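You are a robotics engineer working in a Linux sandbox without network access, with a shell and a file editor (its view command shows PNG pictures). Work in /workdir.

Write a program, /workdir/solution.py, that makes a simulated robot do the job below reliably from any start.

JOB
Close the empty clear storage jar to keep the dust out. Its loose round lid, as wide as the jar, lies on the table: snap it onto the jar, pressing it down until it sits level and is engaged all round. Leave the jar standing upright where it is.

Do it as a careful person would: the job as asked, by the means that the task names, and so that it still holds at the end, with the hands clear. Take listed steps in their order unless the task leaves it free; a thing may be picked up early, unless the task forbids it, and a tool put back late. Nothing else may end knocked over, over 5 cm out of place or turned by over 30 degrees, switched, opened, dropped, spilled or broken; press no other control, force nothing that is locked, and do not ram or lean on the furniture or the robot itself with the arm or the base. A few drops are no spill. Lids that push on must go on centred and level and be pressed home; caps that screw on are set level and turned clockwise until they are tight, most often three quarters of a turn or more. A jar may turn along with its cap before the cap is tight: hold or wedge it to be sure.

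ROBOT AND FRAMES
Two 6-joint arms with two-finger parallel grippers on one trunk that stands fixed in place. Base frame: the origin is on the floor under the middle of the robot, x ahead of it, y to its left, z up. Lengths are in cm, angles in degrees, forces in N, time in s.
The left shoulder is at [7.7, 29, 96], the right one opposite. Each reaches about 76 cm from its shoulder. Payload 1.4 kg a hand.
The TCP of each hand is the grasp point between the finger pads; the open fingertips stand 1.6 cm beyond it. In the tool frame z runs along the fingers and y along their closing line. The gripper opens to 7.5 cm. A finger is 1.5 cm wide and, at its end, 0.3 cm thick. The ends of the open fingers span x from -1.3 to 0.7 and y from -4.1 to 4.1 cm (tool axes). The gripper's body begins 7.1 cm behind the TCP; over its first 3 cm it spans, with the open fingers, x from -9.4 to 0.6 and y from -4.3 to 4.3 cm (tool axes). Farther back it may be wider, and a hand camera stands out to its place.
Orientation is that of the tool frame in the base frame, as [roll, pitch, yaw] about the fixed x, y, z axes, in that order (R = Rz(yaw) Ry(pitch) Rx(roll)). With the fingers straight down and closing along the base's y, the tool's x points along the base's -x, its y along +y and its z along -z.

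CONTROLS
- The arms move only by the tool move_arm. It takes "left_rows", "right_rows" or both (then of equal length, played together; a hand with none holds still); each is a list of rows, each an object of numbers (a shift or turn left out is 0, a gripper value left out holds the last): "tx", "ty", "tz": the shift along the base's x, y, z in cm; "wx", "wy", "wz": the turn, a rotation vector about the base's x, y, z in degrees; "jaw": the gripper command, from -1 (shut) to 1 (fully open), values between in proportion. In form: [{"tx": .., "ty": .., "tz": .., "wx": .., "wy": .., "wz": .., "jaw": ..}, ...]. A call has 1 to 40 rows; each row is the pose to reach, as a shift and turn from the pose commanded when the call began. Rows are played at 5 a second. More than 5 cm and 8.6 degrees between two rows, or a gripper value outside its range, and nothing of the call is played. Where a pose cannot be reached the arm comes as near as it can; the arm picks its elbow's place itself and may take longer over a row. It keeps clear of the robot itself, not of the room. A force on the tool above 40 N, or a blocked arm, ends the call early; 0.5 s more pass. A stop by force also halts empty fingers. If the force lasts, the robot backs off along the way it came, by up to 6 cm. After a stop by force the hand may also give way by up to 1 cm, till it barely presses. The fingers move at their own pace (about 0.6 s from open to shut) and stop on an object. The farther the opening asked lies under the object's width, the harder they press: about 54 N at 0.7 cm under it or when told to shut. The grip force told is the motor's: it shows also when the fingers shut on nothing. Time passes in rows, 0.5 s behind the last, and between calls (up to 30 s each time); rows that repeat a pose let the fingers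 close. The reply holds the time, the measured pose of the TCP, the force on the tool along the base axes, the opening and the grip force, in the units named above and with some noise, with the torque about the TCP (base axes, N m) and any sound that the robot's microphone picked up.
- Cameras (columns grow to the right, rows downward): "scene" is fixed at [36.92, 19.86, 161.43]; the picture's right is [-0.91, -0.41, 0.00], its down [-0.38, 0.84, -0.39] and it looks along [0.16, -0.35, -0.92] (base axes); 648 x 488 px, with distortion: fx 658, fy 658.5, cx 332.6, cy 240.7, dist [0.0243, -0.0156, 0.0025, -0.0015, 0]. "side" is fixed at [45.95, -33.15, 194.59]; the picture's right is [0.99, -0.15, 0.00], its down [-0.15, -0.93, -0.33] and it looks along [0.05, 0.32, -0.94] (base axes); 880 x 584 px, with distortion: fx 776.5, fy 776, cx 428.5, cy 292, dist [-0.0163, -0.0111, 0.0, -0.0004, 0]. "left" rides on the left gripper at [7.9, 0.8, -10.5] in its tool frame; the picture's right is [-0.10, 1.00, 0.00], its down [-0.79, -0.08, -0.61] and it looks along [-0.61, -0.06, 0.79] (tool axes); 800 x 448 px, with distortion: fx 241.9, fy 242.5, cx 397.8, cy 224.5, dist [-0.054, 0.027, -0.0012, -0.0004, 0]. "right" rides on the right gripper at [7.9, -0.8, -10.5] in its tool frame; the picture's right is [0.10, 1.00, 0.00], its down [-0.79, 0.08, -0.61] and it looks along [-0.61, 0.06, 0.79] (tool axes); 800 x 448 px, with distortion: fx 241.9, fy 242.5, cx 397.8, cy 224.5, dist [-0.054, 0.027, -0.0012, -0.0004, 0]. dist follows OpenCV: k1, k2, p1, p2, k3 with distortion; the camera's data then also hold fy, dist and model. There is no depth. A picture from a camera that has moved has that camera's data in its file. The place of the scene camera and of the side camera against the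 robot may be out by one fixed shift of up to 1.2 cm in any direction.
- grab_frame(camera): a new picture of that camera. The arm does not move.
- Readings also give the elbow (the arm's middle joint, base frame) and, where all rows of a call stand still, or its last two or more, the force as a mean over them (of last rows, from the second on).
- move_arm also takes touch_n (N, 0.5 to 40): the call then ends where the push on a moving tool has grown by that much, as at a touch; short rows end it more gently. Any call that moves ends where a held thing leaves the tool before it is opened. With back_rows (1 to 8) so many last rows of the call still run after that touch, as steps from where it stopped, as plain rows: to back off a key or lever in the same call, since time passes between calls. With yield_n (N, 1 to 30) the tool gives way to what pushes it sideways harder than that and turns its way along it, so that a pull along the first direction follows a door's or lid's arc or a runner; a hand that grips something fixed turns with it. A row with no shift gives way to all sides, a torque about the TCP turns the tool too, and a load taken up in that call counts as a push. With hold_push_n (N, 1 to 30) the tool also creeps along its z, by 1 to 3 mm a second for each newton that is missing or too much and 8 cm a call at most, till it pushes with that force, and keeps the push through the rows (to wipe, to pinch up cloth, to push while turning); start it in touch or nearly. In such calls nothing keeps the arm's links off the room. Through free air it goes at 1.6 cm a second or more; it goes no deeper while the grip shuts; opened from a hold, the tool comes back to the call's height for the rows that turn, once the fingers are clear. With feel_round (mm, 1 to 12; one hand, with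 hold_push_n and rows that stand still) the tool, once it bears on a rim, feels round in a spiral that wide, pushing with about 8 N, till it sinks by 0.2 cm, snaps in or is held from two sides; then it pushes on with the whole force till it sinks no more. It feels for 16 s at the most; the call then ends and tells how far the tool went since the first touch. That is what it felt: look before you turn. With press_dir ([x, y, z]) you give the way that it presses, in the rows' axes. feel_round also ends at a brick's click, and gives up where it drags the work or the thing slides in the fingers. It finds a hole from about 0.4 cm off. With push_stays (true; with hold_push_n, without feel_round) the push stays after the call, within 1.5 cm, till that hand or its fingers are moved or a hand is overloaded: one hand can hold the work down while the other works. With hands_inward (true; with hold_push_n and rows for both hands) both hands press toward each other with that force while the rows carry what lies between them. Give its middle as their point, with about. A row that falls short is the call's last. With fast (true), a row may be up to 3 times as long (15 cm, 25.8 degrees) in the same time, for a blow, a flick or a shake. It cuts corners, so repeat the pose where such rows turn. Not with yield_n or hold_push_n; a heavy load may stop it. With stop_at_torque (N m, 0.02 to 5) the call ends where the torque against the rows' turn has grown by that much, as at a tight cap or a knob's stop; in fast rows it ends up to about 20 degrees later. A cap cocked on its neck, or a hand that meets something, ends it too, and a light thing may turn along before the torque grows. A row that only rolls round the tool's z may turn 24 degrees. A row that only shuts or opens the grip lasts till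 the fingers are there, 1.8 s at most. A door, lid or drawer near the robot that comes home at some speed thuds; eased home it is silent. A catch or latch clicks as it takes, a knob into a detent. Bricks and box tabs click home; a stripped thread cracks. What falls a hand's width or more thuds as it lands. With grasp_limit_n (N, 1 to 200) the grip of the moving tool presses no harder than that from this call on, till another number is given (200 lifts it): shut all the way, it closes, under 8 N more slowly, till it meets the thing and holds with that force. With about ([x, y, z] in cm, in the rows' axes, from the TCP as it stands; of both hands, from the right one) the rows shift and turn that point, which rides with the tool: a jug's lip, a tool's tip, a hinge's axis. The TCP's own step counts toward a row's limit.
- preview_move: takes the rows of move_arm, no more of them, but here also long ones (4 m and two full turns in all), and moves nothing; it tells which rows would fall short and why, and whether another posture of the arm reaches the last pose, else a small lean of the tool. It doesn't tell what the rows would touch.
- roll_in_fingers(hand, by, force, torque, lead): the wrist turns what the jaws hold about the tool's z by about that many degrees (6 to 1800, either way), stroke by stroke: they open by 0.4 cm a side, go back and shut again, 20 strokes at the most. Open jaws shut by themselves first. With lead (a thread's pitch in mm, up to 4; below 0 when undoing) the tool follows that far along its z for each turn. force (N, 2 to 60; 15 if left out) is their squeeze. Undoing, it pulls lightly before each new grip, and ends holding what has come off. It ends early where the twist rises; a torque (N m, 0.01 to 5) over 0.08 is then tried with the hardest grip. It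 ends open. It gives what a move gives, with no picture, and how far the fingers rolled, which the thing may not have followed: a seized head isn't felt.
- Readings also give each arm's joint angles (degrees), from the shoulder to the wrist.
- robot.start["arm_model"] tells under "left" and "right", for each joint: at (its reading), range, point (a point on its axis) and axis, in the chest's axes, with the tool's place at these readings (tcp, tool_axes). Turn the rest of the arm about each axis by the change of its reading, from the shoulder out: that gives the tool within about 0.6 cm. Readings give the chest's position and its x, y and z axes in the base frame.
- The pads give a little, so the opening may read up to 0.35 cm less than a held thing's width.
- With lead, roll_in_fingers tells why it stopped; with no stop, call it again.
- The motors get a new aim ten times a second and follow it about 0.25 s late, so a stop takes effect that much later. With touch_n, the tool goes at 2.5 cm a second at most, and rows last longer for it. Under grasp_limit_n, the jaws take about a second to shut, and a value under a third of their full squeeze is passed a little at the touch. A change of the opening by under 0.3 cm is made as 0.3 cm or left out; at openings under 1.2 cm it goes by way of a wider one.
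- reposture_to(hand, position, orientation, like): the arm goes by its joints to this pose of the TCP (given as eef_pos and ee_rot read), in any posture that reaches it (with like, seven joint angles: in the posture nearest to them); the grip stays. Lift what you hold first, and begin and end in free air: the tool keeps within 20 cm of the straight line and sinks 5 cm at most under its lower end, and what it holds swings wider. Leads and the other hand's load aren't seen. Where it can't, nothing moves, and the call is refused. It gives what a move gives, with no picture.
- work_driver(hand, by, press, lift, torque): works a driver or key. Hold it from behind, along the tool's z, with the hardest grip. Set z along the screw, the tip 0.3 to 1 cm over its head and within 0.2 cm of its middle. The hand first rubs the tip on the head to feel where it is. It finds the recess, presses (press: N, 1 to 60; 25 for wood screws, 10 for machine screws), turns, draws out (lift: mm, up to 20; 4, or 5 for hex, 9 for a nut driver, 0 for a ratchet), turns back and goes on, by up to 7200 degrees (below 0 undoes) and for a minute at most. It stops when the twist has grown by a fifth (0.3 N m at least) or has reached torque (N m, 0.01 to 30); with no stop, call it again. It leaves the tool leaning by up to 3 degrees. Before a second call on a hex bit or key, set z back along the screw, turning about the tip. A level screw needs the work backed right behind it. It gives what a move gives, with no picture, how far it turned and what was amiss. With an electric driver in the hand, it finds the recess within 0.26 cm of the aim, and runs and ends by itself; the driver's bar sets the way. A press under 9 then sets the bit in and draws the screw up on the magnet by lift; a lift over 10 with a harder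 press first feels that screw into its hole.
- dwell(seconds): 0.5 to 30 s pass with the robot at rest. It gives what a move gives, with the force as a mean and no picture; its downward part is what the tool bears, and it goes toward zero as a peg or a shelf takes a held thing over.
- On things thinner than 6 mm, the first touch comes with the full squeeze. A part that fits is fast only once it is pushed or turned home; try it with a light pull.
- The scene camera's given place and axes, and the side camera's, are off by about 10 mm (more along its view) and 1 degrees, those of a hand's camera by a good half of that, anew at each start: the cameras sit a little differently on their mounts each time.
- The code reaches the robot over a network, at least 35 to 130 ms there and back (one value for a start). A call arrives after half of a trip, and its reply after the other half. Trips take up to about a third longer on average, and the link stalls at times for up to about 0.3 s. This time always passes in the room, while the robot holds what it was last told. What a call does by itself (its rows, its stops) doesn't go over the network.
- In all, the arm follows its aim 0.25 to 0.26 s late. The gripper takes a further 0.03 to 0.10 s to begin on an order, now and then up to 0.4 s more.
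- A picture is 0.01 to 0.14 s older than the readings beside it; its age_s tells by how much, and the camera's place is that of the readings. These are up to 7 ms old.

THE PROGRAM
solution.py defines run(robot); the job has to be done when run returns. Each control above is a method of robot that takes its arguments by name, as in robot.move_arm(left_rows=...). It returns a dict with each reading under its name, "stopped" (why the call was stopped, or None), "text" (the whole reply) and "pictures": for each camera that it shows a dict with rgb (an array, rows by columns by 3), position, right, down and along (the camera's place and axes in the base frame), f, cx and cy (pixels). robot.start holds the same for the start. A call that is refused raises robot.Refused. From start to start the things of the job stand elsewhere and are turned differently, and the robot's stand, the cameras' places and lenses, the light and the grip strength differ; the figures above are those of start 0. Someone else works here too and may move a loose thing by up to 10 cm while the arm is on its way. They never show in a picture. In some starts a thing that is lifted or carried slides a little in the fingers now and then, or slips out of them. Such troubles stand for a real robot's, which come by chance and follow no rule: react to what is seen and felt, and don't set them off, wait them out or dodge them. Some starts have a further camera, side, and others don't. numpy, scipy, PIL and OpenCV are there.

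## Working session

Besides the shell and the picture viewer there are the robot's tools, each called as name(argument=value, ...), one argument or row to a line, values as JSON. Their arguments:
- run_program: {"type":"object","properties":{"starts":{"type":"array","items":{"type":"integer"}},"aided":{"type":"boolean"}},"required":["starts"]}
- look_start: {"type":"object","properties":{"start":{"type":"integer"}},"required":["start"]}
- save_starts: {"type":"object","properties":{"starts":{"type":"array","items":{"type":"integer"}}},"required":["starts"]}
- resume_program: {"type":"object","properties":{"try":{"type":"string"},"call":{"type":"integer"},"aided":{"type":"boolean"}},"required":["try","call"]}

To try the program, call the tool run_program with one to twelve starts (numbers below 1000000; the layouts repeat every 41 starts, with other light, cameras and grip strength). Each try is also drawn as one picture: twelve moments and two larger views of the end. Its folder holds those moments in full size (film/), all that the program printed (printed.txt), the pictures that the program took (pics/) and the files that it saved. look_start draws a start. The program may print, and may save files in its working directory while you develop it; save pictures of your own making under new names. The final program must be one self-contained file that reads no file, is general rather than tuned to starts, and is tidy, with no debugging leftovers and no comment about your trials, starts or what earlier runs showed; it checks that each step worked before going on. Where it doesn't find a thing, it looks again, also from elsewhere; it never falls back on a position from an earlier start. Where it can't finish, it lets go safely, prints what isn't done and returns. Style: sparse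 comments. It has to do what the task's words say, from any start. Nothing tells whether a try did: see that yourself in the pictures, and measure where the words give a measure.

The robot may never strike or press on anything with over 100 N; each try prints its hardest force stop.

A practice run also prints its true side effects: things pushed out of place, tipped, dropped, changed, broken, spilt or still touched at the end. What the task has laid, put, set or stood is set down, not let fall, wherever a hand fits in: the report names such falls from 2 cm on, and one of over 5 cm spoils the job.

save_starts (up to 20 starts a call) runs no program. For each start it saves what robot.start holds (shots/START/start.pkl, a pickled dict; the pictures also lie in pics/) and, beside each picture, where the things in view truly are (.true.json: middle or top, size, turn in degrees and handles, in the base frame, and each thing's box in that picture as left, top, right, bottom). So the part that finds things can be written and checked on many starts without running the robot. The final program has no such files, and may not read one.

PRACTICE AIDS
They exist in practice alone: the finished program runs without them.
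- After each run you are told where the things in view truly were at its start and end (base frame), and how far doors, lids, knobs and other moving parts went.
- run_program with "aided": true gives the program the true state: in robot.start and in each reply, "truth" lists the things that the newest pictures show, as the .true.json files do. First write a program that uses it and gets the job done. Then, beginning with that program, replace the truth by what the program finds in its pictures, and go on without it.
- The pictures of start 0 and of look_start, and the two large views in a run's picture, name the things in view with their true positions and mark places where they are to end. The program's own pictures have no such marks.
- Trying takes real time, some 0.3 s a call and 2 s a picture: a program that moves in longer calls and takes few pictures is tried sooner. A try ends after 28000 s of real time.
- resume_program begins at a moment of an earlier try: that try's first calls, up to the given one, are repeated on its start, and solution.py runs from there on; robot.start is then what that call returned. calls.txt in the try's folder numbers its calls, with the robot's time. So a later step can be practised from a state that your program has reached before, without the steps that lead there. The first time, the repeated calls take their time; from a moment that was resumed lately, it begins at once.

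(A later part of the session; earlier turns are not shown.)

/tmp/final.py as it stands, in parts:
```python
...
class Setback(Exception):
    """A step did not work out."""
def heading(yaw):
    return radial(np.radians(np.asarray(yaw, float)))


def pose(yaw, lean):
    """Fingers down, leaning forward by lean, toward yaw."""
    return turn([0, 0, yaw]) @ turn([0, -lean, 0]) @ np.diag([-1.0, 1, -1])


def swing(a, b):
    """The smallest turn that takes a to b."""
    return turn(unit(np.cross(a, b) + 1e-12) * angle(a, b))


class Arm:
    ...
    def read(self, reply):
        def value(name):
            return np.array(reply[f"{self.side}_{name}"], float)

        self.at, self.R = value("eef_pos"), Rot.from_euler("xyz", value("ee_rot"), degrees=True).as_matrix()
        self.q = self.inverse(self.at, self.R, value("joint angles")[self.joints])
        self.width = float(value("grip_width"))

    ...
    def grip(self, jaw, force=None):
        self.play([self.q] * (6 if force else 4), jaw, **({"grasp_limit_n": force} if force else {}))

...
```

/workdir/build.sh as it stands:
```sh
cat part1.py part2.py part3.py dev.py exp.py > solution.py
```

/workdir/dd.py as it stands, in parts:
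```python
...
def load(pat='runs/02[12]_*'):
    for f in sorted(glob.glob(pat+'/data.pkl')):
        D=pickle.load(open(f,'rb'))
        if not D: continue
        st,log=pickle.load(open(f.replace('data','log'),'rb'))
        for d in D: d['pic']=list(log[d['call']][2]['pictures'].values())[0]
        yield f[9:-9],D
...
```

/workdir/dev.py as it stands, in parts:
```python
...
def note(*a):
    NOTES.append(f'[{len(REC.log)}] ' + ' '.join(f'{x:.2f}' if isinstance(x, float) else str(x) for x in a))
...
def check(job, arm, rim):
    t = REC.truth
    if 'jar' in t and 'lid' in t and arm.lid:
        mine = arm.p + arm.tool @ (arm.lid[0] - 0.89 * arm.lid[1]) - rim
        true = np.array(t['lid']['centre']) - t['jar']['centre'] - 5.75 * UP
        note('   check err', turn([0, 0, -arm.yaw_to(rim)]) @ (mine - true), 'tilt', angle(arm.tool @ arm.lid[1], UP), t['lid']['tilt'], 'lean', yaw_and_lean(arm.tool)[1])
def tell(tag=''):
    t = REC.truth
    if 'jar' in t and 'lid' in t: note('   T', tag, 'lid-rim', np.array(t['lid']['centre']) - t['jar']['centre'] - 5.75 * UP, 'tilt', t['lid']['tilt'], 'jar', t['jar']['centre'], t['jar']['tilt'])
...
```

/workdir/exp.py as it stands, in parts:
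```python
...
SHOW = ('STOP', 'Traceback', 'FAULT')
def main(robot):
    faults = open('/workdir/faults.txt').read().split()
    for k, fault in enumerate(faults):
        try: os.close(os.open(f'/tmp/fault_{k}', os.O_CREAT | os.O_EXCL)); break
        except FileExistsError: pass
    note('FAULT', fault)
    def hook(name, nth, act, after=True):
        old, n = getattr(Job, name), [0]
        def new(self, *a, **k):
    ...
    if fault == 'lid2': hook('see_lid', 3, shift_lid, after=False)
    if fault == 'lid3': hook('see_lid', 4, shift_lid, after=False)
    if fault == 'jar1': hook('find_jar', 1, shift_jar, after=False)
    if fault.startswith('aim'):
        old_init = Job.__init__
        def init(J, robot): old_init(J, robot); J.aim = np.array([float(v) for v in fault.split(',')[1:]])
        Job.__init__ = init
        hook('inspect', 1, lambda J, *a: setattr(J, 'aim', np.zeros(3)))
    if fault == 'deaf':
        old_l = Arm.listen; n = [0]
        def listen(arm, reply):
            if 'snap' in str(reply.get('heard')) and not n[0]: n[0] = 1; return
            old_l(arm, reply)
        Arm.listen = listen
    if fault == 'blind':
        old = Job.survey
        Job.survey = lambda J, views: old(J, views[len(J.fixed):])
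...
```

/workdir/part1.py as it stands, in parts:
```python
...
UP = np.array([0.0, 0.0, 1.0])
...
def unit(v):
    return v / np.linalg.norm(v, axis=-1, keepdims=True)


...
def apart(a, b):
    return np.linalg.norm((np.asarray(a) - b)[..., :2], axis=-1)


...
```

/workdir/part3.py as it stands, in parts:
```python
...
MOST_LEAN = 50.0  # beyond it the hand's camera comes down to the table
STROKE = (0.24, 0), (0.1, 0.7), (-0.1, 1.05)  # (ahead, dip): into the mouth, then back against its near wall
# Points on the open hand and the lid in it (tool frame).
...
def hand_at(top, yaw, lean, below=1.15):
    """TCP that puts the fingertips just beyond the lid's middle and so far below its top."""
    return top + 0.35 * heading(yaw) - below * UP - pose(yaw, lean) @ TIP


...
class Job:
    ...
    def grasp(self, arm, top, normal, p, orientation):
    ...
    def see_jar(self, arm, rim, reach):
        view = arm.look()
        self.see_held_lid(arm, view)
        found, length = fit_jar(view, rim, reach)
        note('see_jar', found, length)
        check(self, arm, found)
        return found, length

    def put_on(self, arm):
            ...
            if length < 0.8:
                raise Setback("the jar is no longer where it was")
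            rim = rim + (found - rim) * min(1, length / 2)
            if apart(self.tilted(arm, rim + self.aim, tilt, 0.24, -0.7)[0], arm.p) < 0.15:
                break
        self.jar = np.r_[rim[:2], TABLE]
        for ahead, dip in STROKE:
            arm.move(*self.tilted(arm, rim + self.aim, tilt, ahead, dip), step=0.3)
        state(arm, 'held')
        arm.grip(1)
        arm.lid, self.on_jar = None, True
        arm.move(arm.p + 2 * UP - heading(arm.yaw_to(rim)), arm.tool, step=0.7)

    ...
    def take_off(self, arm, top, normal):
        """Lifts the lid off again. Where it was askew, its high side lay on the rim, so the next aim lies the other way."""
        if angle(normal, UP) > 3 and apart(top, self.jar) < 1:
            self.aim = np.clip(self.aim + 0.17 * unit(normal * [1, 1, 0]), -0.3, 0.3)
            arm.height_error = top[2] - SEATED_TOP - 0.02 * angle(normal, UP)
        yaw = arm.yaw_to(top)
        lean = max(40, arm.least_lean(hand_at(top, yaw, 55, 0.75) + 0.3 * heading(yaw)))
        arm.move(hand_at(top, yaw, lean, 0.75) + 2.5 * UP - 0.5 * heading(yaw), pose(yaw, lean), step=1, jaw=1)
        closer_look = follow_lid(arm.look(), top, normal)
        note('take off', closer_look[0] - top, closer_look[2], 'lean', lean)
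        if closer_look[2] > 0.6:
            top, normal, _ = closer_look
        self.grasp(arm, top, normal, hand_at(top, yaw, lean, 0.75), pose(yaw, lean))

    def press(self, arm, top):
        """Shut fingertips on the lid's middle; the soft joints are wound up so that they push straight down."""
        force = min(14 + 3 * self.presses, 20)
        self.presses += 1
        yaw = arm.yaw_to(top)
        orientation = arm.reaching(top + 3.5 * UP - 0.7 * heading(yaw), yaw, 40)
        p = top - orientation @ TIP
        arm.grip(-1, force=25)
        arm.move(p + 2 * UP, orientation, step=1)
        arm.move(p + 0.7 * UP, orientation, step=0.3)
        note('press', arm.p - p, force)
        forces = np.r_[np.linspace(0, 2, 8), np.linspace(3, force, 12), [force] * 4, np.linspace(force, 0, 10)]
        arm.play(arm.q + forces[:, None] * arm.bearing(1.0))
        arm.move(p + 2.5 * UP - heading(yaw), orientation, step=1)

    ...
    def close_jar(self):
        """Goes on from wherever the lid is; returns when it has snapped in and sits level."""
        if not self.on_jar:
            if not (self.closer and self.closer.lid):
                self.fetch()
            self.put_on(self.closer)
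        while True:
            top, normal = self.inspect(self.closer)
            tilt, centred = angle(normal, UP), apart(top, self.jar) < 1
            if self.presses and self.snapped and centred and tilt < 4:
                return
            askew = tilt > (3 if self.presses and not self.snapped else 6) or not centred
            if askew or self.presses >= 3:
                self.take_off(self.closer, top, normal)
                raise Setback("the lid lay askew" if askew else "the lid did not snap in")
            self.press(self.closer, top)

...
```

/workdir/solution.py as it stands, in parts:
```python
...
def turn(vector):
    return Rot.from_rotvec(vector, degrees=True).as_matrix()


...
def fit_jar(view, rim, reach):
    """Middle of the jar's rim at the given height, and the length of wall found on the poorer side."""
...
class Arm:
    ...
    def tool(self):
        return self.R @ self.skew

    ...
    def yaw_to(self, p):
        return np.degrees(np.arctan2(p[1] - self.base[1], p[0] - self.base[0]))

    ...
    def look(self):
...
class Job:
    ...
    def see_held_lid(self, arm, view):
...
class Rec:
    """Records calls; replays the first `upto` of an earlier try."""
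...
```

View /workdir/runs/032_start3016/film.png

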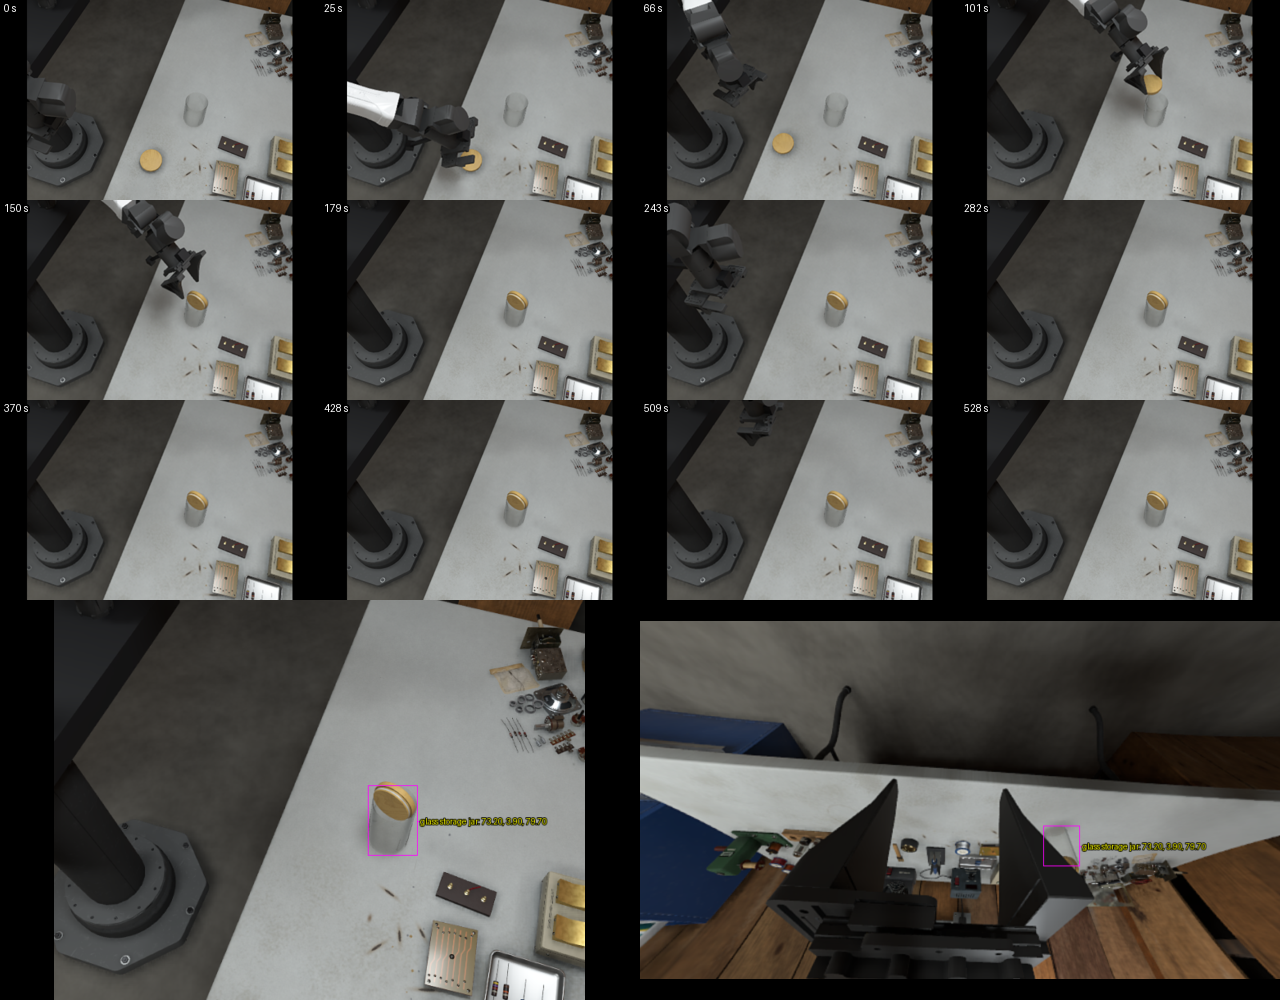

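```bash
cd /workdir && for r in 3016 3013 3018; do echo == $r; grep -A200 " T held" runs/032_start$r/notes.txt | grep -E "inspect|T |take off|at grasp|width|SETBACK|centring|HEARD|press" | cut -c1-120 | head -28; done
```

```text
== 3016
[53]    T held lid-rim [-0.2  -0.9   1.75] tilt 20 jar [73.1, 3.8, 79.7] 0
[57] inspect [ 0.16 -0.29  0.18] [ 1.56 16.87] 0.80
[57]    T  lid-rim [ 0.   -0.5   0.65] tilt 17 jar [73.1, 3.8, 79.7] 0
[57] centring [-0.08  0.39 -1.1 ] 8.30
[59] take off [-0.15  0.09  0.16] 0.88 lean 64.50
[61] at grasp [-0.02  0.02 -0.06] lean 64.50 skew [1.25 0.73 3.33]
[62] width 3.94
[62] SETBACK the lid is not in the fingers
[71] inspect [ 4.59 -0.99 -1.  ] [14.57  2.88] 0.30
[71]    T  lid-rim [-0.2  -0.5   1.25] tilt 91 jar [73.2, 3.9, 79.7] 0
[73] inspect [ 4.75 -0.95 -1.34] [14.77 -3.93] 0.38
[73]    T  lid-rim [-0.2  -0.5   1.25] tilt 91 jar [73.2, 3.9, 79.7] 0
[75] inspect [ 1.71 -1.   -1.02] [-3.01  1.93] 0.14
[75]    T  lid-rim [-0.2  -0.5   1.25] tilt 91 jar [73.2, 3.9, 79.7] 0
[75] SETBACK the lid is not on the jar
[95] SETBACK the lid is not found
[113] SETBACK the lid is not found
[131] SETBACK the lid is not found
[149] SETBACK the lid is not found
[167] SETBACK the lid is not found
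[185] SETBACK the lid is not found
== 3013
[59]    T held lid-rim [-1.8   0.2   1.55] tilt 18 jar [66.8, 10.9, 79.7] 0
[63] inspect [-0.69  0.07  0.6 ] [10.26  6.93] 0.71
[63]    T  lid-rim [-0.8   0.    0.85] tilt 37 jar [66.8, 10.9, 79.7] 0
[63] centring [ 0.52 -0.08 -1.1 ] 10.00
[65] take off [-0.17  0.17  0.19] 0.62 lean 40
[66] at grasp [-0.09  0.03 -0.01] lean 40.00 skew [-1.71  0.83  1.93]
[67] width 0.00
[67] SETBACK the lid is not in the fingers
[75] inspect [ 0.74  2.71 -0.15] [14.05 -2.69] 0.60
[75]    T  lid-rim [-0.8   0.1   0.85] tilt 37 jar [66.7, 14.0, 79.7] 0
[75] centring [-0.83  0.47 -1.1 ] 10.00
[77] take off [0.2  0.28 0.46] 0.52 lean 40.50
[79] at grasp [ 0.01 -0.06  0.  ] lean 40.50 skew [-1.71  0.83  1.93]
[80] width 2.14
[80] SETBACK the lid is not in the fingers
[88] inspect [-0.13  0.03  0.76] [-4.47  8.62] 0.53
[88]    T  lid-rim [-0.7   0.1   0.95] tilt 46 jar [66.7, 14.0, 79.7] 0
[90] inspect [-0.19  0.09  0.74] [-4.81  8.49] 0.52
[90]    T  lid-rim [-0.7   0.1   0.95] tilt 46 jar [66.7, 14.0, 79.7] 0
[92] inspect [-0.34  0.01  0.5 ] [2.05 5.61] 0.58
[92]    T  lid-rim [-0.7   0.1   0.95] tilt 46 jar [66.7, 14.0, 79.7] 0
[92] centring [ 0.44 -0.09 -1.1 ] 8.70
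[95] press [-0.13 -0.07  0.47] 14
[99] inspect [-2.34  0.61  0.45] [-0.38 -0.14] 0.84
[99]    T  lid-rim [-2.4   0.6   0.95] tilt 0 jar [66.7, 14.0, 79.7] 0
[99] centring [ 2.19 -0.56 -1.1 ] 8.10
[101] take off [-0.01 -0.04  0.08] 0.75 lean 40
[102] at grasp [-0.12 -0.03 -0.02] lean 40.00 skew [-1.71  0.83  1.93]
== 3018
[56]    T held lid-rim [-0.9   0.1   1.85] tilt 19 jar [73.5, 20.3, 79.7] 0
[60] inspect [ 0.46 -0.14  0.28] [22.76 -0.63] 0.86
[60]    T  lid-rim [-0.5   0.1   0.75] tilt 23 jar [73.5, 20.3, 79.7] 0
[60] centring [ 0.06  0.04 -1.1 ] 10.00
[62] take off [-2.28 -0.11  0.34] 0.73 lean 50.00
[65] at grasp [0.12 0.12 0.18] lean 50.00 skew [-0.95  3.91 -0.48]
[66] width 6.40
[66] SETBACK the lid is not in the fingers
[75] inspect [0.02 0.03 0.62] [16.77 -1.53] 0.71
[75]    T  lid-rim [-0.5   0.1   0.75] tilt 17 jar [73.6, 20.2, 79.7] 0
[75] centring [ 0.16 -0.03 -1.1 ] 9.90
[77] take off [-0.07 -0.03  0.09] 0.75 lean 50.00
[78] at grasp [ 0.07 -0.04 -0.13] lean 50.00 skew [-0.95  3.91 -0.48]
[79] width 6.86
[81] SETBACK the lid lay askew
[90] SETBACK the lid is not seen in the fingers
[116]    T held lid-rim [ 0.3  -0.1   0.75] tilt 9 jar [73.6, 20.2, 79.7] 0
[120] inspect [ 0.52 -0.05  0.23] [-9.96  1.39] 0.93
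[120]    T  lid-rim [0.3  0.   0.65] tilt 11 jar [73.6, 20.2, 79.7] 0
[120] centring [-0.31  0.03 -1.1 ] 10.00
[122] take off [-0.01 -0.02  0.14] 0.83 lean 51.50
[125] at grasp [ 0.04 -0.03  0.1 ] lean 51.50 skew [-0.27  3.89 -0.19]
[126] width 6.83
[128] SETBACK the lid lay askew
[157] at grasp [-0.12 -0.08 -0.08] lean 43.00 skew [-0.53  4.23 -0.12]
[158] width 6.86
[174]    T held lid-rim [-0.2   0.2   1.25] tilt 18 jar [73.6, 20.1, 79.7] 0
[178] inspect [ 0.55 -0.01 -0.05] [ 0.11 -0.34] 0.91
```

```bash
cd /workdir && for d in runs/028_* runs/031_* runs/032_start3014 runs/032_start3022; do n=$d/notes.txt; grep -q "T held" $n && echo ${d#runs/} $(grep -B3 "T held" $n | grep "check err" | tail -1 | cut -d' ' -f2- | sed 's/check err//') "|" $(grep "T held" $n | tail -1 | sed -E 's/.*lid-rim//; s/jar.*//'); done
```

```text
028_start30 [-0.11 0.05 0.22] tilt 17.57 17 lean 53.38 | [-0.1 -0.2 1.35] tilt 19
028_start53 [ 0.07 0.03 -0. ] tilt 17.70 18 lean 58.71 | [-0.4 0. 1.25] tilt 19
028_start69 [ 0.04 0.01 -0.06] tilt 18.11 18 lean 62.27 | [-0.4 0.1 1.25] tilt 18
028_start7 [-0.06 0.01 0.31] tilt 17.61 18 lean 53.43 | [-0.1 -0.1 1.05] tilt 15
028_start70 [ 0.06 -0.02 -0.03] tilt 17.39 18 lean 54.39 | [-0.4 0. 1.35] tilt 19
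028_start74 [ 0.09 -0.01 -0.13] tilt 19.64 20 lean 64.34 | [-0.3 0.1 1.05] tilt 16
028_start75 [ 0.11 -0.07 -0.25] tilt 18.00 18 lean 66.08 | [-0.4 0.1 1.25] tilt 19
028_start80 [-0.14 -0.04 -0.02] tilt 16.89 16 lean 63.03 | [-0.1 0. 1.25] tilt 17
031_start3002 [ 0.06 -0.05 -0.17] tilt 17.80 18 lean 61.54 | [-0.4 0.2 1.25] tilt 19
031_start3005 [ 0.06 -0.04 -0.07] tilt 17.39 17 lean 57.54 | [-0.4 0.2 1.25] tilt 19
031_start3006 [-0.03 0.02 -0.09] tilt 16.70 16 lean 64.05 | [-0.2 0.1 1.25] tilt 18
031_start3007 [-0.05 0.05 0.03] tilt 17.40 17 lean 58.43 | [-0.2 -0.1 1.35] tilt 19
031_start3009 [-0.02 -0.06 0.08] tilt 17.57 18 lean 60.24 | [-0.2 0.1 1.15] tilt 16
031_start3010 [ 0.16 -0.03 0.21] tilt 17.26 17 lean 61.39 | [-0.4 -0.2 1.25] tilt 19
031_start3011 [ 0.1 -0.03 -0.04] tilt 17.45 18 lean 56.97 | [-0.4 0. 1.35] tilt 19
031_start3012 [ 0.11 -0.05 -0.18] tilt 18.83 18 lean 66.42 | [-0.3 0.2 1.15] tilt 17
032_start3014 [ 0.19 -0.05 -0.14] tilt 17.63 18 lean 54.25 | [-0.5 0.1 1.25] tilt 19
032_start3022 [ 0.08 -0.03 -0.07] tilt 17.96 18 lean 55.89 | [-0.4 0.1 1.25] tilt 18
```

```bash
cd /workdir && cat > e20.py <<'EOF'
# reading minus command at the end of the stroke (call before the "T held" look)
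import sys,glob,re,pickle,numpy as np
from scipy.spatial.transform import Rotation as Rot
np.set_printoptions(precision=2,suppress=True,linewidth=200)
for d in sorted(sum((glob.glob(f'runs/{p}*') for p in sys.argv[1:]),[])):
    L=open(d+'/notes.txt').read().split('\n'); st,log=pickle.load(open(d+'/log.pkl','rb'))
    held={int(l[1:l.index(']')])-2:l.split('lid-rim')[1].split('jar')[0] for l in L if 'T held' in l}
    cmd={s:[np.array(st[s+'_eef_pos']),Rot.from_euler('xyz',st[s+'_ee_rot'],degrees=True)] for s in('left','right')}
    hist=[]
    for i,(n,kw,r) in enumerate(log):
        if n!='move_arm': continue
        s='left' if 'left_rows' in kw else 'right';row=kw[s+'_rows'][-1]
        cmd[s]=[cmd[s][0]+[row['tx'],row['ty'],row['tz']],Rot.from_rotvec([row['wx'],row['wy'],row['wz']],degrees=True)*cmd[s][1]]
        dev=np.array(r[s+'_eef_pos'])-cmd[s][0];dr=(Rot.from_euler('xyz',r[s+'_ee_rot'],degrees=True)*cmd[s][1].inv()).as_rotvec(degrees=True)
        hist.append(dev)
        if i in held: print(d[5:],L[0][10:] if 'FAULT' in L[0] else '',dev,dr,hist[-2],'|',held[i])
EOF
python3 e20.py 028 031 032 | cut -c1-170
```

```text
028_start30  [0.26 0.28 0.67] [ 0.88 -1.05 -0.04] [0.12 0.13 0.37] |  [-0.1  -0.2   1.35] tilt 19 
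028_start53  [ 0.15 -0.04  0.37] [-0.13 -0.58  0.06] [ 0.1  -0.06  0.05] |  [-0.4   0.    1.25] tilt 19 
028_start69  [ 0.21 -0.05  0.32] [ 0.04 -0.68  0.11] [ 0.03 -0.14 -0.01] |  [-0.4   0.1   1.25] tilt 18 
028_start7  [0.19 0.29 0.77] [ 0.66 -1.12 -0.04] [0.18 0.2  0.44] |  [-0.1  -0.1   1.05] tilt 15 
028_start70  [0.22 0.03 0.38] [-0.15 -0.62  0.1 ] [ 0.17 -0.02  0.1 ] |  [-0.4   0.    1.35] tilt 19 
028_start74  [ 0.22 -0.02  0.24] [-0.28 -0.93  0.04] [ 0.06 -0.06 -0.12] |  [-0.3   0.1   1.05] tilt 16 
028_start75  [0.15 0.   0.19] [ 0.02 -0.64  0.05] [-0.02 -0.01 -0.17] |  [-0.4   0.1   1.25] tilt 19 
028_start80  [ 0.21 -0.1   0.35] [-0.19 -0.2  -0.08] [0.01 0.08 0.03] |  [-0.1   0.    1.25] tilt 17 
031_start3002 drop_low [ 0.17 -0.04  0.23] [-0.26 -0.85 -0.01] [ 0.08  0.01 -0.14] |  [-0.4   0.2   1.25] tilt 19 
031_start3005 lid3 [ 0.24 -0.01  0.4 ] [-0.09 -0.84  0.06] [ 0.06 -0.04  0.08] |  [-0.4   0.2   1.25] tilt 19 
031_start3006 lid2 [ 0.21 -0.12  0.34] [-0.07 -0.65 -0.05] [-0.01  0.   -0.01] |  [-0.2   0.1   1.25] tilt 18 
031_start3007 blind [ 0.23 -0.09  0.47] [-0.08 -0.91  0.01] [ 0.02 -0.02  0.12] |  [-0.2  -0.1   1.35] tilt 19 
031_start3009 drop_high [ 0.26 -0.09  0.27] [-0.28 -0.83  0.  ] [-0.01 -0.16  0.07] |  [-0.2   0.1   1.15] tilt 16 
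031_start3010 drop_high [0.28 0.1  0.66] [ 0.41 -1.24 -0.06] [0.08 0.13 0.31] |  [-0.4  -0.2   1.25] tilt 19 
031_start3011 lid1 [0.35 0.01 0.44] [-0.   -0.86  0.05] [0.03 0.13 0.06] |  [-0.4   0.    1.35] tilt 19 
031_start3012 jar1 [ 0.19 -0.13  0.3 ] [-0.08 -0.39  0.02] [-0.06 -0.13  0.1 ] |  [-0.3   0.2   1.15] tilt 17 
032_start3013 aim,-1.5,0,0.5 [0.08 0.01 0.05] [-0.01 -0.04  0.11] [ 0.05  0.05 -0.03] |  [-1.8   0.2   1.55] tilt 18 
032_start3013 aim,-1.5,0,0.5 [ 0.23 -0.11  0.37] [-0.21 -0.68 -0.02] [-0.06 -0.03  0.02] |  [-0.2   0.2   1.25] tilt 18 
032_start3014 deaf [ 0.2  -0.08  0.29] [-0.19 -0.77 -0.1 ] [-0.01 -0.14 -0.07] |  [-0.5   0.1   1.25] tilt 19 
032_start3015 aim,0.7,0,0 [0.31 0.12 0.41] [ 0.48 -0.85  0.02] [0.1  0.02 0.16] |  [ 0.4  -0.2   1.15] tilt 20 
032_start3015 aim,0.7,0,0 [0.37 0.16 0.49] [ 0.42 -0.85  0.05] [ 0.2  -0.    0.17] |  [-0.4  -0.2   1.15] tilt 19 
032_start3016 aim,0,-0.7,0 [ 0.29 -0.21  0.84] [-0.61 -1.25 -0.17] [ 0.16 -0.12  0.5 ] |  [-0.2  -0.9   1.75] tilt 20 
032_start3017 aim,0,1.5,0.5 [0.49 0.08 0.69] [ 0.57 -1.28 -0.09] [0.13 0.12 0.4 ] |  [-0.2   1.5   1.75] tilt 20 
032_start3017 aim,0,1.5,0.5 [0.33 0.17 0.69] [ 0.4  -1.07 -0.  ] [0.05 0.08 0.31] |  [-0.4   0.    1.25] tilt 18 
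032_start3018 aim,-0.7,0,0 [ 0.56 -0.09  0.99] [-0.2  -1.94  0.03] [ 0.26 -0.09  0.68] |  [-0.9   0.1   1.85] tilt 19 
032_start3018 aim,-0.7,0,0 [ 0.19 -0.05  0.43] [-0.22 -0.78 -0.07] [ 0.12 -0.01  0.09] |  [ 0.3  -0.1   0.75] tilt 9 
032_start3018 aim,-0.7,0,0 [0.2  0.06 0.36] [-0.14 -0.61 -0.05] [ 0.05  0.09 -0.02] |  [-0.2   0.2   1.25] tilt 18 
032_start3020 aim,0,0.7,0 [0.35 0.01 0.71] [-0.29 -1.38  0.27] [0.08 0.05 0.38] |  [-0.2   0.8   1.75] tilt 18 
032_start3020 aim,0,0.7,0 [0.28 0.02 0.42] [-0.11 -0.85 -0.01] [ 0.14 -0.02  0.11] |  [-0.4  -0.1   1.25] tilt 19 
032_start3021 aim,0,0,-0.8 [ 0.66 -0.01  1.24] [-0.04 -2.    0.03] [ 0.33 -0.02  0.86] |  [0.   0.1  1.35] tilt 20 
032_start3021 aim,0,0,-0.8 [ 0.29 -0.02  0.28] [ 0.01 -0.82  0.01] [ 0.06 -0.13  0.04] |  [-0.4   0.1   1.25] tilt 19 
032_start3022 deaf [ 0.2  -0.13  0.34] [-0.07 -0.3  -0.09] [ 0.   -0.03  0.08] |  [-0.4   0.1   1.25] tilt 18 
032_start3024 aim,0,0,1 [ 0.04  0.06 -0.03] [-0.12  0.11  0.06] [-0.1  -0.12 -0.26] |  [-0.5  -0.2   1.65] tilt 17 
```

```bash
cd /workdir && sed -i 's/^def main(robot):/def main(robot, fault=None):/; s/^    faults = open(.*/    faults = [] if fault else open("\/workdir\/faults.txt").read().split()/' exp_fault.py && cp exp_fault.py exp.py && sh build.sh && cat > e21.py <<'EOF'
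import sys,pickle,types,glob,io,contextlib,importlib,numpy as np
import solution as S
for d in sorted(sum((glob.glob(f'runs/{p}*') for p in sys.argv[1:]),[])):
    importlib.reload(S)
    run=d[5:];st,log=pickle.load(open(f'{d}/log.pkl','rb'));out=[]
    l0=open(d+'/notes.txt').readline(); fault=l0.split()[-1] if 'FAULT' in l0 else 'none'
    def state(arm,tag):
        L=sys._getframe(1).f_locals;J=L['self'];rim=L['rim']
        v=arm.look();J.see_held_lid(arm,v);found,length=S.fit_jar(v,rim,1.0)
        T=S.turn([0,0,-arm.yaw_to(rim)]);t=S.REC.truth
        mine=T@(arm.p+arm.tool@(arm.lid[0]-0.89*arm.lid[1])-found);true=T@(np.array(t['lid']['centre'])-t['jar']['centre']-5.75*S.UP)
        out.append(f'{mine} true {true} len {length:.1f} moved {T@(found-rim)}');raise KeyboardInterrupt
    S.state=state
    S.REC=S.Rec(types.SimpleNamespace(),run,len(log))
    try:
        with contextlib.redirect_stdout(io.StringIO()): S.main(S.REC,fault)
    except BaseException as e: pass
    if out: print(run,fault,out[0],flush=True)
EOF
(python3 e21.py 028 031_start3005 031_start3006 031_start3011 031_start3012 > a.txt &  python3 e21.py 032 > b.txt; wait); cat a.txt b.txt
```

```text
028_start30 none [-0.26 -0.05  1.42] true [-0.21 -0.08  1.35] len 6.6 moved [0.16 0.01 0.  ]
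028_start53 none [-0.31  0.01  1.17] true [-0.4  -0.06  1.25] len 6.0 moved [ 0.03 -0.02  0.  ]
028_start7 none [-0.11 -0.08  1.48] true [-0.14 -0.01  1.05] len 6.9 moved [-0.06  0.05  0.  ]
028_start70 none [-0.3  -0.02  1.15] true [-0.39 -0.1   1.35] len 7.4 moved [0.04 0.11 0.  ]
028_start74 none [-0.34  0.02  1.05] true [-0.32 -0.01  1.05] len 3.9 moved [0.07 0.02 0.  ]
028_start75 none [-0.32  0.06  0.99] true [-0.41  0.06  1.25] len 4.4 moved [ 0.03 -0.05  0.  ]
031_start3005 lid3 [-0.31  0.12  1.17] true [-0.42  0.14  1.25] len 5.9 moved [ 0.07 -0.02  0.  ]
031_start3006 lid2 [-0.05  0.03  1.12] true [-0.21  0.07  1.25] len 5.2 moved [-0.02 -0.02  0.  ]
031_start3011 lid1 [-0.28  0.02  1.25] true [-0.4  -0.01  1.35] len 5.3 moved [ 0.18 -0.01  0.  ]
031_start3012 jar1 [-0.33  0.12  1.03] true [-0.34  0.13  1.15] len 4.4 moved [ 0.03 -0.19  0.  ]
032_start3013 aim,-1.5,0,0.5 [-1.79 -0.38  1.4 ] true [-1.78 -0.34  1.55] len 4.8 moved [ 0.05 -0.03  0.  ]
032_start3014 deaf [-0.33 -0.    1.12] true [-0.51 -0.03  1.25] len 7.3 moved [ 0.07 -0.06  0.  ]
032_start3015 aim,0.7,0,0 [ 0.43 -0.37  1.26] true [ 0.25 -0.37  1.15] len 6.3 moved [0.03 0.07 0.  ]
032_start3016 aim,0,-0.7,0 [ 0.23 -0.88  1.7 ] true [ 0.14 -0.91  1.75] len 3.4 moved [-0.01  0.08  0.  ]
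032_start3017 aim,0,1.5,0.5 [0.55 1.44 2.03] true [0.4  1.46 1.75] len 2.7 moved [ 0.02 -0.16  0.  ]
032_start3018 aim,-0.7,0,0 [-0.79 -0.11  1.77] true [-0.91 -0.03  1.85] len 5.9 moved [ 0.34 -0.01  0.  ]
032_start3020 aim,0,0.7,0 [-0.41  0.69  1.56] true [-0.37  0.74  1.75] len 4.4 moved [0.15 0.05 0.  ]
032_start3021 aim,0,0,-0.8 [0.08 0.06 1.24] true [-0.01  0.1   1.35] len 6.0 moved [ 0.21 -0.    0.  ]
032_start3022 deaf [-0.39  0.01  1.1 ] true [-0.41 -0.    1.25] len 7.3 moved [ 0.11 -0.07  0.  ]
032_start3024 aim,0,0,1 [-0.43 -0.04  1.79] true [-0.54 -0.    1.65] len 3.8 moved [0.06 0.09 0.  ]
```

```bash
cd /workdir && python3 - <<'EOF'
s=open('part3.py').read()
def rep(a,b):
    global s
    assert s.count(a)==1,(s.count(a),a)
    s=s.replace(a,b)
rep("STROKE = (0.24, 0), (0.1, 0.7), (-0.1, 1.05)","STROKE = (0.24, 0), (0.1, 0.62), (-0.1, 0.92)")
rep('''        state(arm, 'held')
        arm.grip(1)
''','''        found, length = self.see_jar(arm, rim, 1.0)
        tell('held')
        note('before release', apart(self.tilted(arm, found + self.aim, tilt, 0.13, 0.6)[0], arm.p), length)
        if length < 0.8 or apart(self.tilted(arm, found + self.aim, tilt, 0.13, 0.6)[0], arm.p) > 0.36:
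            raise Setback("the lid has not gone into the mouth")
        arm.grip(1)
''')
rep('''        if closer_look[2] > 0.6:
            top, normal, _ = closer_look
        self.grasp(arm, top, normal, hand_at(top, yaw, lean, 0.75), pose(yaw, lean))
''','''        if closer_look[2] > 0.6 and apart(closer_look[0], top) < 1:
            top, normal, _ = closer_look
        roll = swing(UP, unit(normal - (normal @ heading(yaw)) * heading(yaw)))
        self.grasp(arm, top, normal, top + roll @ (hand_at(top, yaw, lean, 0.75) - top), roll @ pose(yaw, lean))
''')
rep('''            askew = tilt > (3 if self.presses and not self.snapped else 6) or not centred
            if askew or self.presses >= 3:
                self.take_off(self.closer, top, normal)
                raise Setback("the lid lay askew" if askew else "the lid did not snap in")
''','''            if not self.snapped and (tilt > (3 if self.presses else 6) or not centred):
                self.take_off(self.closer, top, normal)
                raise Setback("the lid lay askew")
            if self.presses >= 5:
                raise Setback("the lid does not snap in level")
''')
rep("force = min(14 + 3 * self.presses, 20)","force = 14 + 3 * self.presses")
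open('part3.py','w').write(s)
s=open('/workdir/exp_fault.py').read()
s=s.replace("    if fault == 'deaf':","""    if fault.startswith('stroke'):
        old_t = Job.tilted; d = np.array([float(v) for v in fault.split(',')[1:]]); n = [0]
        def tilted(J, arm, rim, tilt, ahead, dip):
            if (ahead, dip) in STROKE and n[0] < 3: n[0] += 1; rim = rim + d
            return old_t(J, arm, rim, tilt, ahead, dip)
        Job.tilted = tilted
    if fault == 'deaf':""")
open('/workdir/exp_fault.py','w').write(s)
EOF
cp exp_fault.py exp.py; sh build.sh; rm -f /tmp/fault_*; echo stroke,0.8,0,0 stroke,0,0.7,0 stroke,-0.8,0,0 aim,0.6,0,0 aim,-0.6,0,0 aim,0,0.7,0 aim,0,-0.7,0 aim,0,0.5,0 aim,0,-0.5,0 aim,0.5,0.5,0 aim,-0.5,-0.5,0 deaf > faults.txt
```

```text
(no output)
```

run_program(
  starts=[3025,3026,3027,3028,3029,3030,3031,3032,3034,3035,3036,3037],
  aided=true,
)

```text
start 3025: the program ran to its end; ended at 569 s after 288 calls; force stops 0; side effects: none; picture: runs/033_start3025/film.png
truly, at the start (base frame, cm): glass storage jar middle [67.8, 24.6, 79.7], turned 173.0 degrees; lid middle [59.0, -5.0, 74.9], turned -90.0 degrees
truly, at the end (base frame, cm): glass storage jar middle [67.4, 23.1, 79.7], turned 153.0 degrees
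truly, parts that move: temperature dial turns from 0 (shut) to 270 (open) degrees: 0 at the start, 0 to 0 on the way, 0 at the end; volume shaft turns from 0 (shut) to 300 (open) degrees: 0 at the start, 0 to 0 on the way, 0 at the end
Setback: the lid is not seen in the fingers.
Setback: the lid is not in the fingers.
Setback: the lid is not in the fingers.
Setback: the lid lay askew.
Setback: the lid lay askew.
Setback: the lid lay askew.
Setback: the lid is not seen in the fingers.
Setback: the lid lay askew.
Setback: the lid lay askew.
Not done: the jar is not closed, as the lid lay askew.
[0] FAULT aim,0,0.7,0

start 3026: the program ran to its end; ended at 202 s after 95 calls; force stops 0; side effects: none; picture: runs/033_start3026/film.png
truly, at the start (base frame, cm): glass storage jar middle [75.1, 6.1, 79.7], turned 22.0 degrees; lid middle [64.0, -10.0, 74.9], turned -90.0 degrees
truly, at the end (base frame, cm): glass storage jar middle [75.2, 6.1, 79.7], turned 23.0 degrees
truly, parts that move: meter range dial turns from 0 (shut) to 180 (open) degrees: 0 at the start, 0 to 0 on the way, 0 at the end; temperature dial turns from 0 (shut) to 270 (open) degrees: 0 at the start, 0 to 0 on the way, 0 at the end; volume shaft turns from 0 (shut) to 300 (open) degrees: 0 at the start, 0 to 0 on the way, 0 at the end
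Setback: the lid has not gone into the mouth.
The lid is snapped on and sits level.
[0] FAULT stroke,0.8,0,0

start 3027: the program ran to its end; ended at 157 s after 70 calls; force stops 0; side effects: none; picture: runs/033_start3027/film.png
truly, at the start (base frame, cm): glass storage jar middle [62.3, 24.1, 79.7], turned -15.0 degrees; lid middle [64.0, -10.0, 74.9], turned -90.0 degrees
truly, at the end (base frame, cm): glass storage jar middle [62.4, 24.2, 79.7], turned -15.0 degrees; lid middle [62.4, 24.2, 85.7], turned -60.0 degrees
truly, parts that move: temperature dial turns from 0 (shut) to 270 (open) degrees: 0 at the start, 0 to 0 on the way, 0 at the end; volume shaft turns from 0 (shut) to 300 (open) degrees: 0 at the start, 0 to 0 on the way, 0 at the end
The lid is snapped on and sits level.
[0] FAULT aim,0,0.5,0
[69]    T FAULT end lid-rim [0.   0.   0.25] tilt 0 jar [62.4, 24.2, 79.7] 0
[70]    T FAULT end lid-rim [0.   0.   0.25] tilt 0 jar [62.4, 24.2, 79.7] 0

start 3028: the program ran to its end; ended at 182 s after 91 calls; force stops 0; side effects: none; picture: runs/033_start3028/film.png
truly, at the start (base frame, cm): glass storage jar middle [59.7, 18.9, 79.7], turned -20.0 degrees; lid middle [64.0, -10.0, 74.9], turned -90.0 degrees
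truly, at the end (base frame, cm): glass storage jar middle [59.9, 18.8, 79.7], turned -20.0 degrees; lid middle [59.9, 18.9, 85.8], turned -67.0 degrees
truly, parts that move: temperature dial turns from 0 (shut) to 270 (open) degrees: 0 at the start, 0 to 0 on the way, 0 at the end; volume shaft turns from 0 (shut) to 300 (open) degrees: 0 at the start, 0 to 0 on the way, 0 at the end
Setback: the lid has not gone into the mouth.
The lid is snapped on and sits level.
[0] FAULT stroke,-0.8,0,0
[90]    T FAULT end lid-rim [0.   0.1  0.35] tilt 0 jar [59.9, 18.8, 79.7] 0
[91]    T FAULT end lid-rim [0.   0.1  0.35] tilt 0 jar [59.9, 18.8, 79.7] 0

start 3029: the program ran to its end; ended at 209 s after 88 calls; force stops 0; side effects: none; picture: runs/033_start3029/film.png
truly, at the start (base frame, cm): glass storage jar middle [73.0, 22.1, 79.7], turned -84.0 degrees; lid middle [64.0, -5.0, 74.9], turned -90.0 degrees
truly, at the end (base frame, cm): glass storage jar middle [72.9, 23.1, 79.7], turned -79.0 degrees; lid middle [72.9, 23.1, 85.7], turned -65.0 degrees
truly, parts that move: temperature dial turns from 0 (shut) to 270 (open) degrees: 0 at the start, 0 to 0 on the way, 0 at the end; volume shaft turns from 0 (shut) to 300 (open) degrees: 0 at the start, 0 to 0 on the way, 0 at the end; meter range dial turns from 0 (shut) to 180 (open) degrees: 0 at the start, 0 to 0 on the way, 0 at the end
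Setback: the lid lay askew.
The lid is snapped on and sits level.
[0] FAULT aim,-0.6,0,0
[88]    T FAULT end lid-rim [0.   0.   0.25] tilt 0 jar [72.9, 23.1, 79.7] 0

start 3030: the program ran to its end; ended at 149 s after 69 calls; force stops 0; side effects: none; picture: runs/033_start3030/film.png
truly, at the start (base frame, cm): glass storage jar middle [59.8, 18.9, 79.7], turned -24.0 degrees; lid middle [64.0, -10.0, 74.9], turned -90.0 degrees
truly, at the end (base frame, cm): glass storage jar middle [59.8, 18.9, 79.7], turned -24.0 degrees; lid middle [59.8, 18.9, 85.7], turned -66.0 degrees
truly, parts that move: temperature dial turns from 0 (shut) to 270 (open) degrees: 0 at the start, 0 to 0 on the way, 0 at the end; volume shaft turns from 0 (shut) to 300 (open) degrees: 0 at the start, 0 to 0 on the way, 0 at the end
The lid is snapped on and sits level.
[0] FAULT aim,0,-0.5,0
[68]    T FAULT end lid-rim [0.   0.   0.25] tilt 0 jar [59.8, 18.9, 79.7] 0
[69]    T FAULT end lid-rim [0.   0.   0.25] tilt 0 jar [59.8, 18.9, 79.7] 0

start 3031: the program ran to its end; ended at 169 s after 71 calls; force stops 0; side effects: none; picture: runs/033_start3031/film.png
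truly, at the start (base frame, cm): glass storage jar middle [76.6, 12.4, 79.7], turned -177.0 degrees
truly, at the end (base frame, cm): glass storage jar middle [76.6, 12.4, 79.7], turned -177.0 degrees
truly, parts that move: temperature dial turns from 0 (shut) to 270 (open) degrees: 0 at the start, 0 to 0 on the way, 0 at the end; meter range dial turns from 0 (shut) to 180 (open) degrees: 0 at the start, 0 to 0 on the way, 0 at the end; volume shaft turns from 0 (shut) to 300 (open) degrees: 0 at the start, 0 to 0 on the way, 0 at the end
The lid is snapped on and sits level.
[0] FAULT aim,0.6,0,0

start 3032: the program ran to its end; ended at 216 s after 95 calls; force stops 0; side effects: none; picture: runs/033_start3032/film.png
truly, at the start (base frame, cm): glass storage jar middle [68.6, 3.6, 79.7], turned 21.0 degrees; lid middle [64.0, -10.0, 74.9], turned -90.0 degrees
truly, at the end (base frame, cm): glass storage jar middle [68.6, 3.6, 79.7], turned 21.0 degrees
truly, parts that move: temperature dial turns from 0 (shut) to 270 (open) degrees: 0 at the start, 0 to 0 on the way, 0 at the end; meter range dial turns from 0 (shut) to 180 (open) degrees: 0 at the start, 0 to 0 on the way, 0 at the end
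Setback: the lid has not gone into the mouth.
The lid is snapped on and sits level.
[0] FAULT stroke,0,0.7,0

start 3034: the program ran to its end; ended at 212 s after 103 calls; force stops 0; side effects: none; picture: runs/033_start3034/film.png
truly, at the start (base frame, cm): glass storage jar middle [61.3, 12.6, 79.7], turned 163.0 degrees
truly, at the end (base frame, cm): glass storage jar middle [61.0, 12.9, 79.7], turned 171.0 degrees; lid middle [61.0, 12.9, 85.7], turned -68.0 degrees
truly, parts that move: temperature dial turns from 0 (shut) to 270 (open) degrees: 0 at the start, 0 to 0 on the way, 0 at the end; volume shaft turns from 0 (shut) to 300 (open) degrees: 0 at the start, 0 to 0 on the way, 0 at the end
Setback: the lid lay askew.
The lid is snapped on and sits level.
[0] FAULT aim,0.5,0.5,0
[102]    T FAULT end lid-rim [0.   0.   0.25] tilt 0 jar [61.0, 12.9, 79.7] 0
[103]    T FAULT end lid-rim [0.   0.   0.25] tilt 0 jar [61.0, 12.9, 79.7] 0

start 3035: the program ran to its end; ended at 601 s after 233 calls; force stops 0; side effects: none; picture: runs/033_start3035/film.png
truly, at the start (base frame, cm): glass storage jar middle [67.9, 15.3, 79.7], turned -64.0 degrees; lid middle [64.0, -10.0, 74.9], turned -90.0 degrees
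truly, at the end (base frame, cm): glass storage jar middle [67.0, 16.4, 79.7], turned -68.0 degrees; lid middle [66.9, 16.1, 86.9], turned -1.0 degrees
truly, parts that move: temperature dial turns from 0 (shut) to 270 (open) degrees: 0 at the start, 0 to 0 on the way, 0 at the end; volume shaft turns from 0 (shut) to 300 (open) degrees: 0 at the start, 0 to 0 on the way, 0 at the end
Setback: the lid is not in the fingers.
Setback: the lid is not in the fingers.
Setback: the lid is not on the jar.
Setback: the lid is not seen lying flat where it was.
Setback: the lid is not seen lying flat where it was.
Setback: the lid is not seen lying flat where it was.
Setback: the lid is not seen lying flat where it was.
Setback: the lid is not seen lying flat where it was.
Setback: the lid is not seen lying flat where it was.
Not done: the jar is not closed, as the lid is not seen lying flat where it was.
[0] FAULT aim,0,-0.7,0
[232]    T FAULT end lid-rim [-0.1  -0.3   1.45] tilt 108 jar [67.0, 16.4, 79.7] 0
[233]    T FAULT end lid-rim [-0.1  -0.3   1.45] tilt 108 jar [67.0, 16.4, 79.7] 0

start 3036: the program ran to its end; ended at 285 s after 154 calls; force stops 0; side effects: none; picture: runs/033_start3036/film.png
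truly, at the start (base frame, cm): glass storage jar middle [58.4, 13.3, 79.7], turned -157.0 degrees; lid middle [64.0, -5.0, 74.9], turned -90.0 degrees
truly, at the end (base frame, cm): glass storage jar middle [58.3, 13.3, 79.7], turned -156.0 degrees; lid middle [58.3, 13.3, 85.7], turned -74.0 degrees
truly, parts that move: temperature dial turns from 0 (shut) to 270 (open) degrees: 0 at the start, 0 to 0 on the way, 0 at the end
Setback: the lid does not snap in level.
Setback: the lid does not snap in level.
Setback: the lid does not snap in level.
Setback: the lid does not snap in level.
Setback: the lid does not snap in level.
Setback: the lid does not snap in level.
Setback: the lid does not snap in level.
Setback: the lid does not snap in level.
Setback: the lid does not snap in level.
Not done: the jar is not closed, as the lid does not snap in level.
[0] FAULT deaf
[153]    T FAULT end lid-rim [0.   0.   0.25] tilt 0 jar [58.3, 13.3, 79.7] 0
[154]    T FAULT end lid-rim [0.   0.   0.25] tilt 0 jar [58.3, 13.3, 79.7] 0

start 3037: the program ran to its end; ended at 618 s after 223 calls; force stops 0; side effects: none; picture: runs/033_start3037/film.png
truly, at the start (base frame, cm): glass storage jar middle [58.0, 17.5, 79.7], turned 5.0 degrees; lid middle [64.0, -5.0, 74.9], turned -90.0 degrees
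truly, at the end (base frame, cm): glass storage jar middle [58.1, 18.4, 79.7], turned 0.0 degrees; lid middle [57.3, 18.3, 86.2], turned -83.0 degrees
truly, parts that move: temperature dial turns from 0 (shut) to 270 (open) degrees: 0 at the start, 0 to 0 on the way, 0 at the end
Setback: neither arm has a good way to the lid.
Setback: neither arm has a good way to the lid.
Setback: neither arm has a good way to the lid.
Setback: neither arm has a good way to the lid.
Setback: neither arm has a good way to the lid.
Setback: the lid has not gone into the mouth.
Setback: the lid is not seen in the fingers.
Setback: the lid is not in the fingers.
Setback: the lid is not in the fingers.
Not done: the jar is not closed, as the lid is not in the fingers.
[0] FAULT aim,-0.5,-0.5,0
[222]    T FAULT end lid-rim [-0.8  -0.1   0.75] tilt 30 jar [58.1, 18.4, 79.7] 0
[223]    T FAULT end lid-rim [-0.8  -0.1   0.75] tilt 30 jar [58.1, 18.4, 79.7] 0
```

```bash
cd /workdir && grep -E "survey|see_lid|routes|jar from|SETBACK" runs/033_start3037/notes.txt | sed 's/np.float64//g; s/array//g' | cut -c1-190 | head -26
```

```text
[2] survey [64.94 -4.98 75.78] [58.4  17.65 74.  ]
[2] routes [(14.0, 'right', 'right', None), (7.7, 'left', 'left', None), (4.0, 'right', 'left', (([62.94, -2.  , 75.78]), (37.0)))]
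[4] see_lid right [63.61 -5.17 75.44] [-0.02 -0.03  1.  ] 0.80
[4] jar from lid [57.6  17.55 73.01] 0.77 [58.4  17.65 74.  ] [58.0, 17.5, 79.7] [64.0, -5.0, 74.9]
[4] routes [(12.0, 'right', 'right', None), (0.0, 'left', 'left', None)]
[8] see_lid left [64.82 -6.52 75.38] [0.01 0.03 1.  ] 0.84
[8] jar from lid [60.1  17.55 73.58] 0.48 [57.6  17.55 74.  ] [58.0, 17.5, 79.7] [64.0, -5.0, 74.9]
[8] routes [(12.0, 'right', 'right', None), (15.7, 'left', 'left', None), (4.0, 'right', 'left', (([62.98, -2.  , 75.78]), (37.0)))]
[12] see_lid right [62.44 -5.69 74.75] [ 0.01 -0.    1.  ] 0.88
[12] jar from lid [57.2  17.75 73.1 ] 0.79 [57.6  17.55 74.  ] [58.0, 17.5, 79.7] [64.0, -5.0, 74.9]
[12] routes [(11.5, 'right', 'right', None), (0.0, 'left', 'left', None)]
[16] see_lid left [65.05 -5.94 75.23] [-0.01 -0.    1.  ] 0.87
[16] jar from lid [60.1  17.75 73.29] 0.48 [57.2  17.75 74.  ] [58.0, 17.5, 79.7] [64.0, -5.0, 74.9]
[16] SETBACK neither arm has a good way to the lid
[26] survey [64.94 -4.97 75.78] [58.4 17.6 74. ]
[26] routes [(14.0, 'right', 'right', None), (7.7, 'left', 'left', None), (4.0, 'right', 'left', (([62.94, -2.  , 75.78]), (37.0)))]
[28] see_lid right [62.76 -5.69 74.87] [-0.01  0.    1.  ] 0.82
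[28] jar from lid [57.4  17.9  72.95] 0.74 [58.4 17.6 74. ] [58.0, 17.5, 79.7] [64.0, -5.0, 74.9]
[28] routes [(12.5, 'right', 'right', None), (0.0, 'left', 'left', None)]
[32] see_lid left [64.71 -5.9  75.21] [0. 0. 1.] 0.78
[32] jar from lid [60.   17.7  73.41] 0.48 [57.4 17.9 74. ] [58.0, 17.5, 79.7] [64.0, -5.0, 74.9]
[32] routes [(12.5, 'right', 'right', None), (10.5, 'left', 'left', None), (4.0, 'right', 'left', (([62.7 , -2.  , 75.78]), (36.5)))]
[36] see_lid right [62.56 -5.67 74.63] [ 0.   -0.01  1.  ] 0.81
[36] jar from lid [56.9  17.3  72.81] 0.76 [57.4 17.9 74. ] [58.0, 17.5, 79.7] [64.0, -5.0, 74.9]
[36] routes [(10.0, 'right', 'right', None), (0.0, 'left', 'left', None)]
[40] see_lid left [64.48 -5.79 75.34] [ 0.02 -0.01  1.  ] 0.84
```

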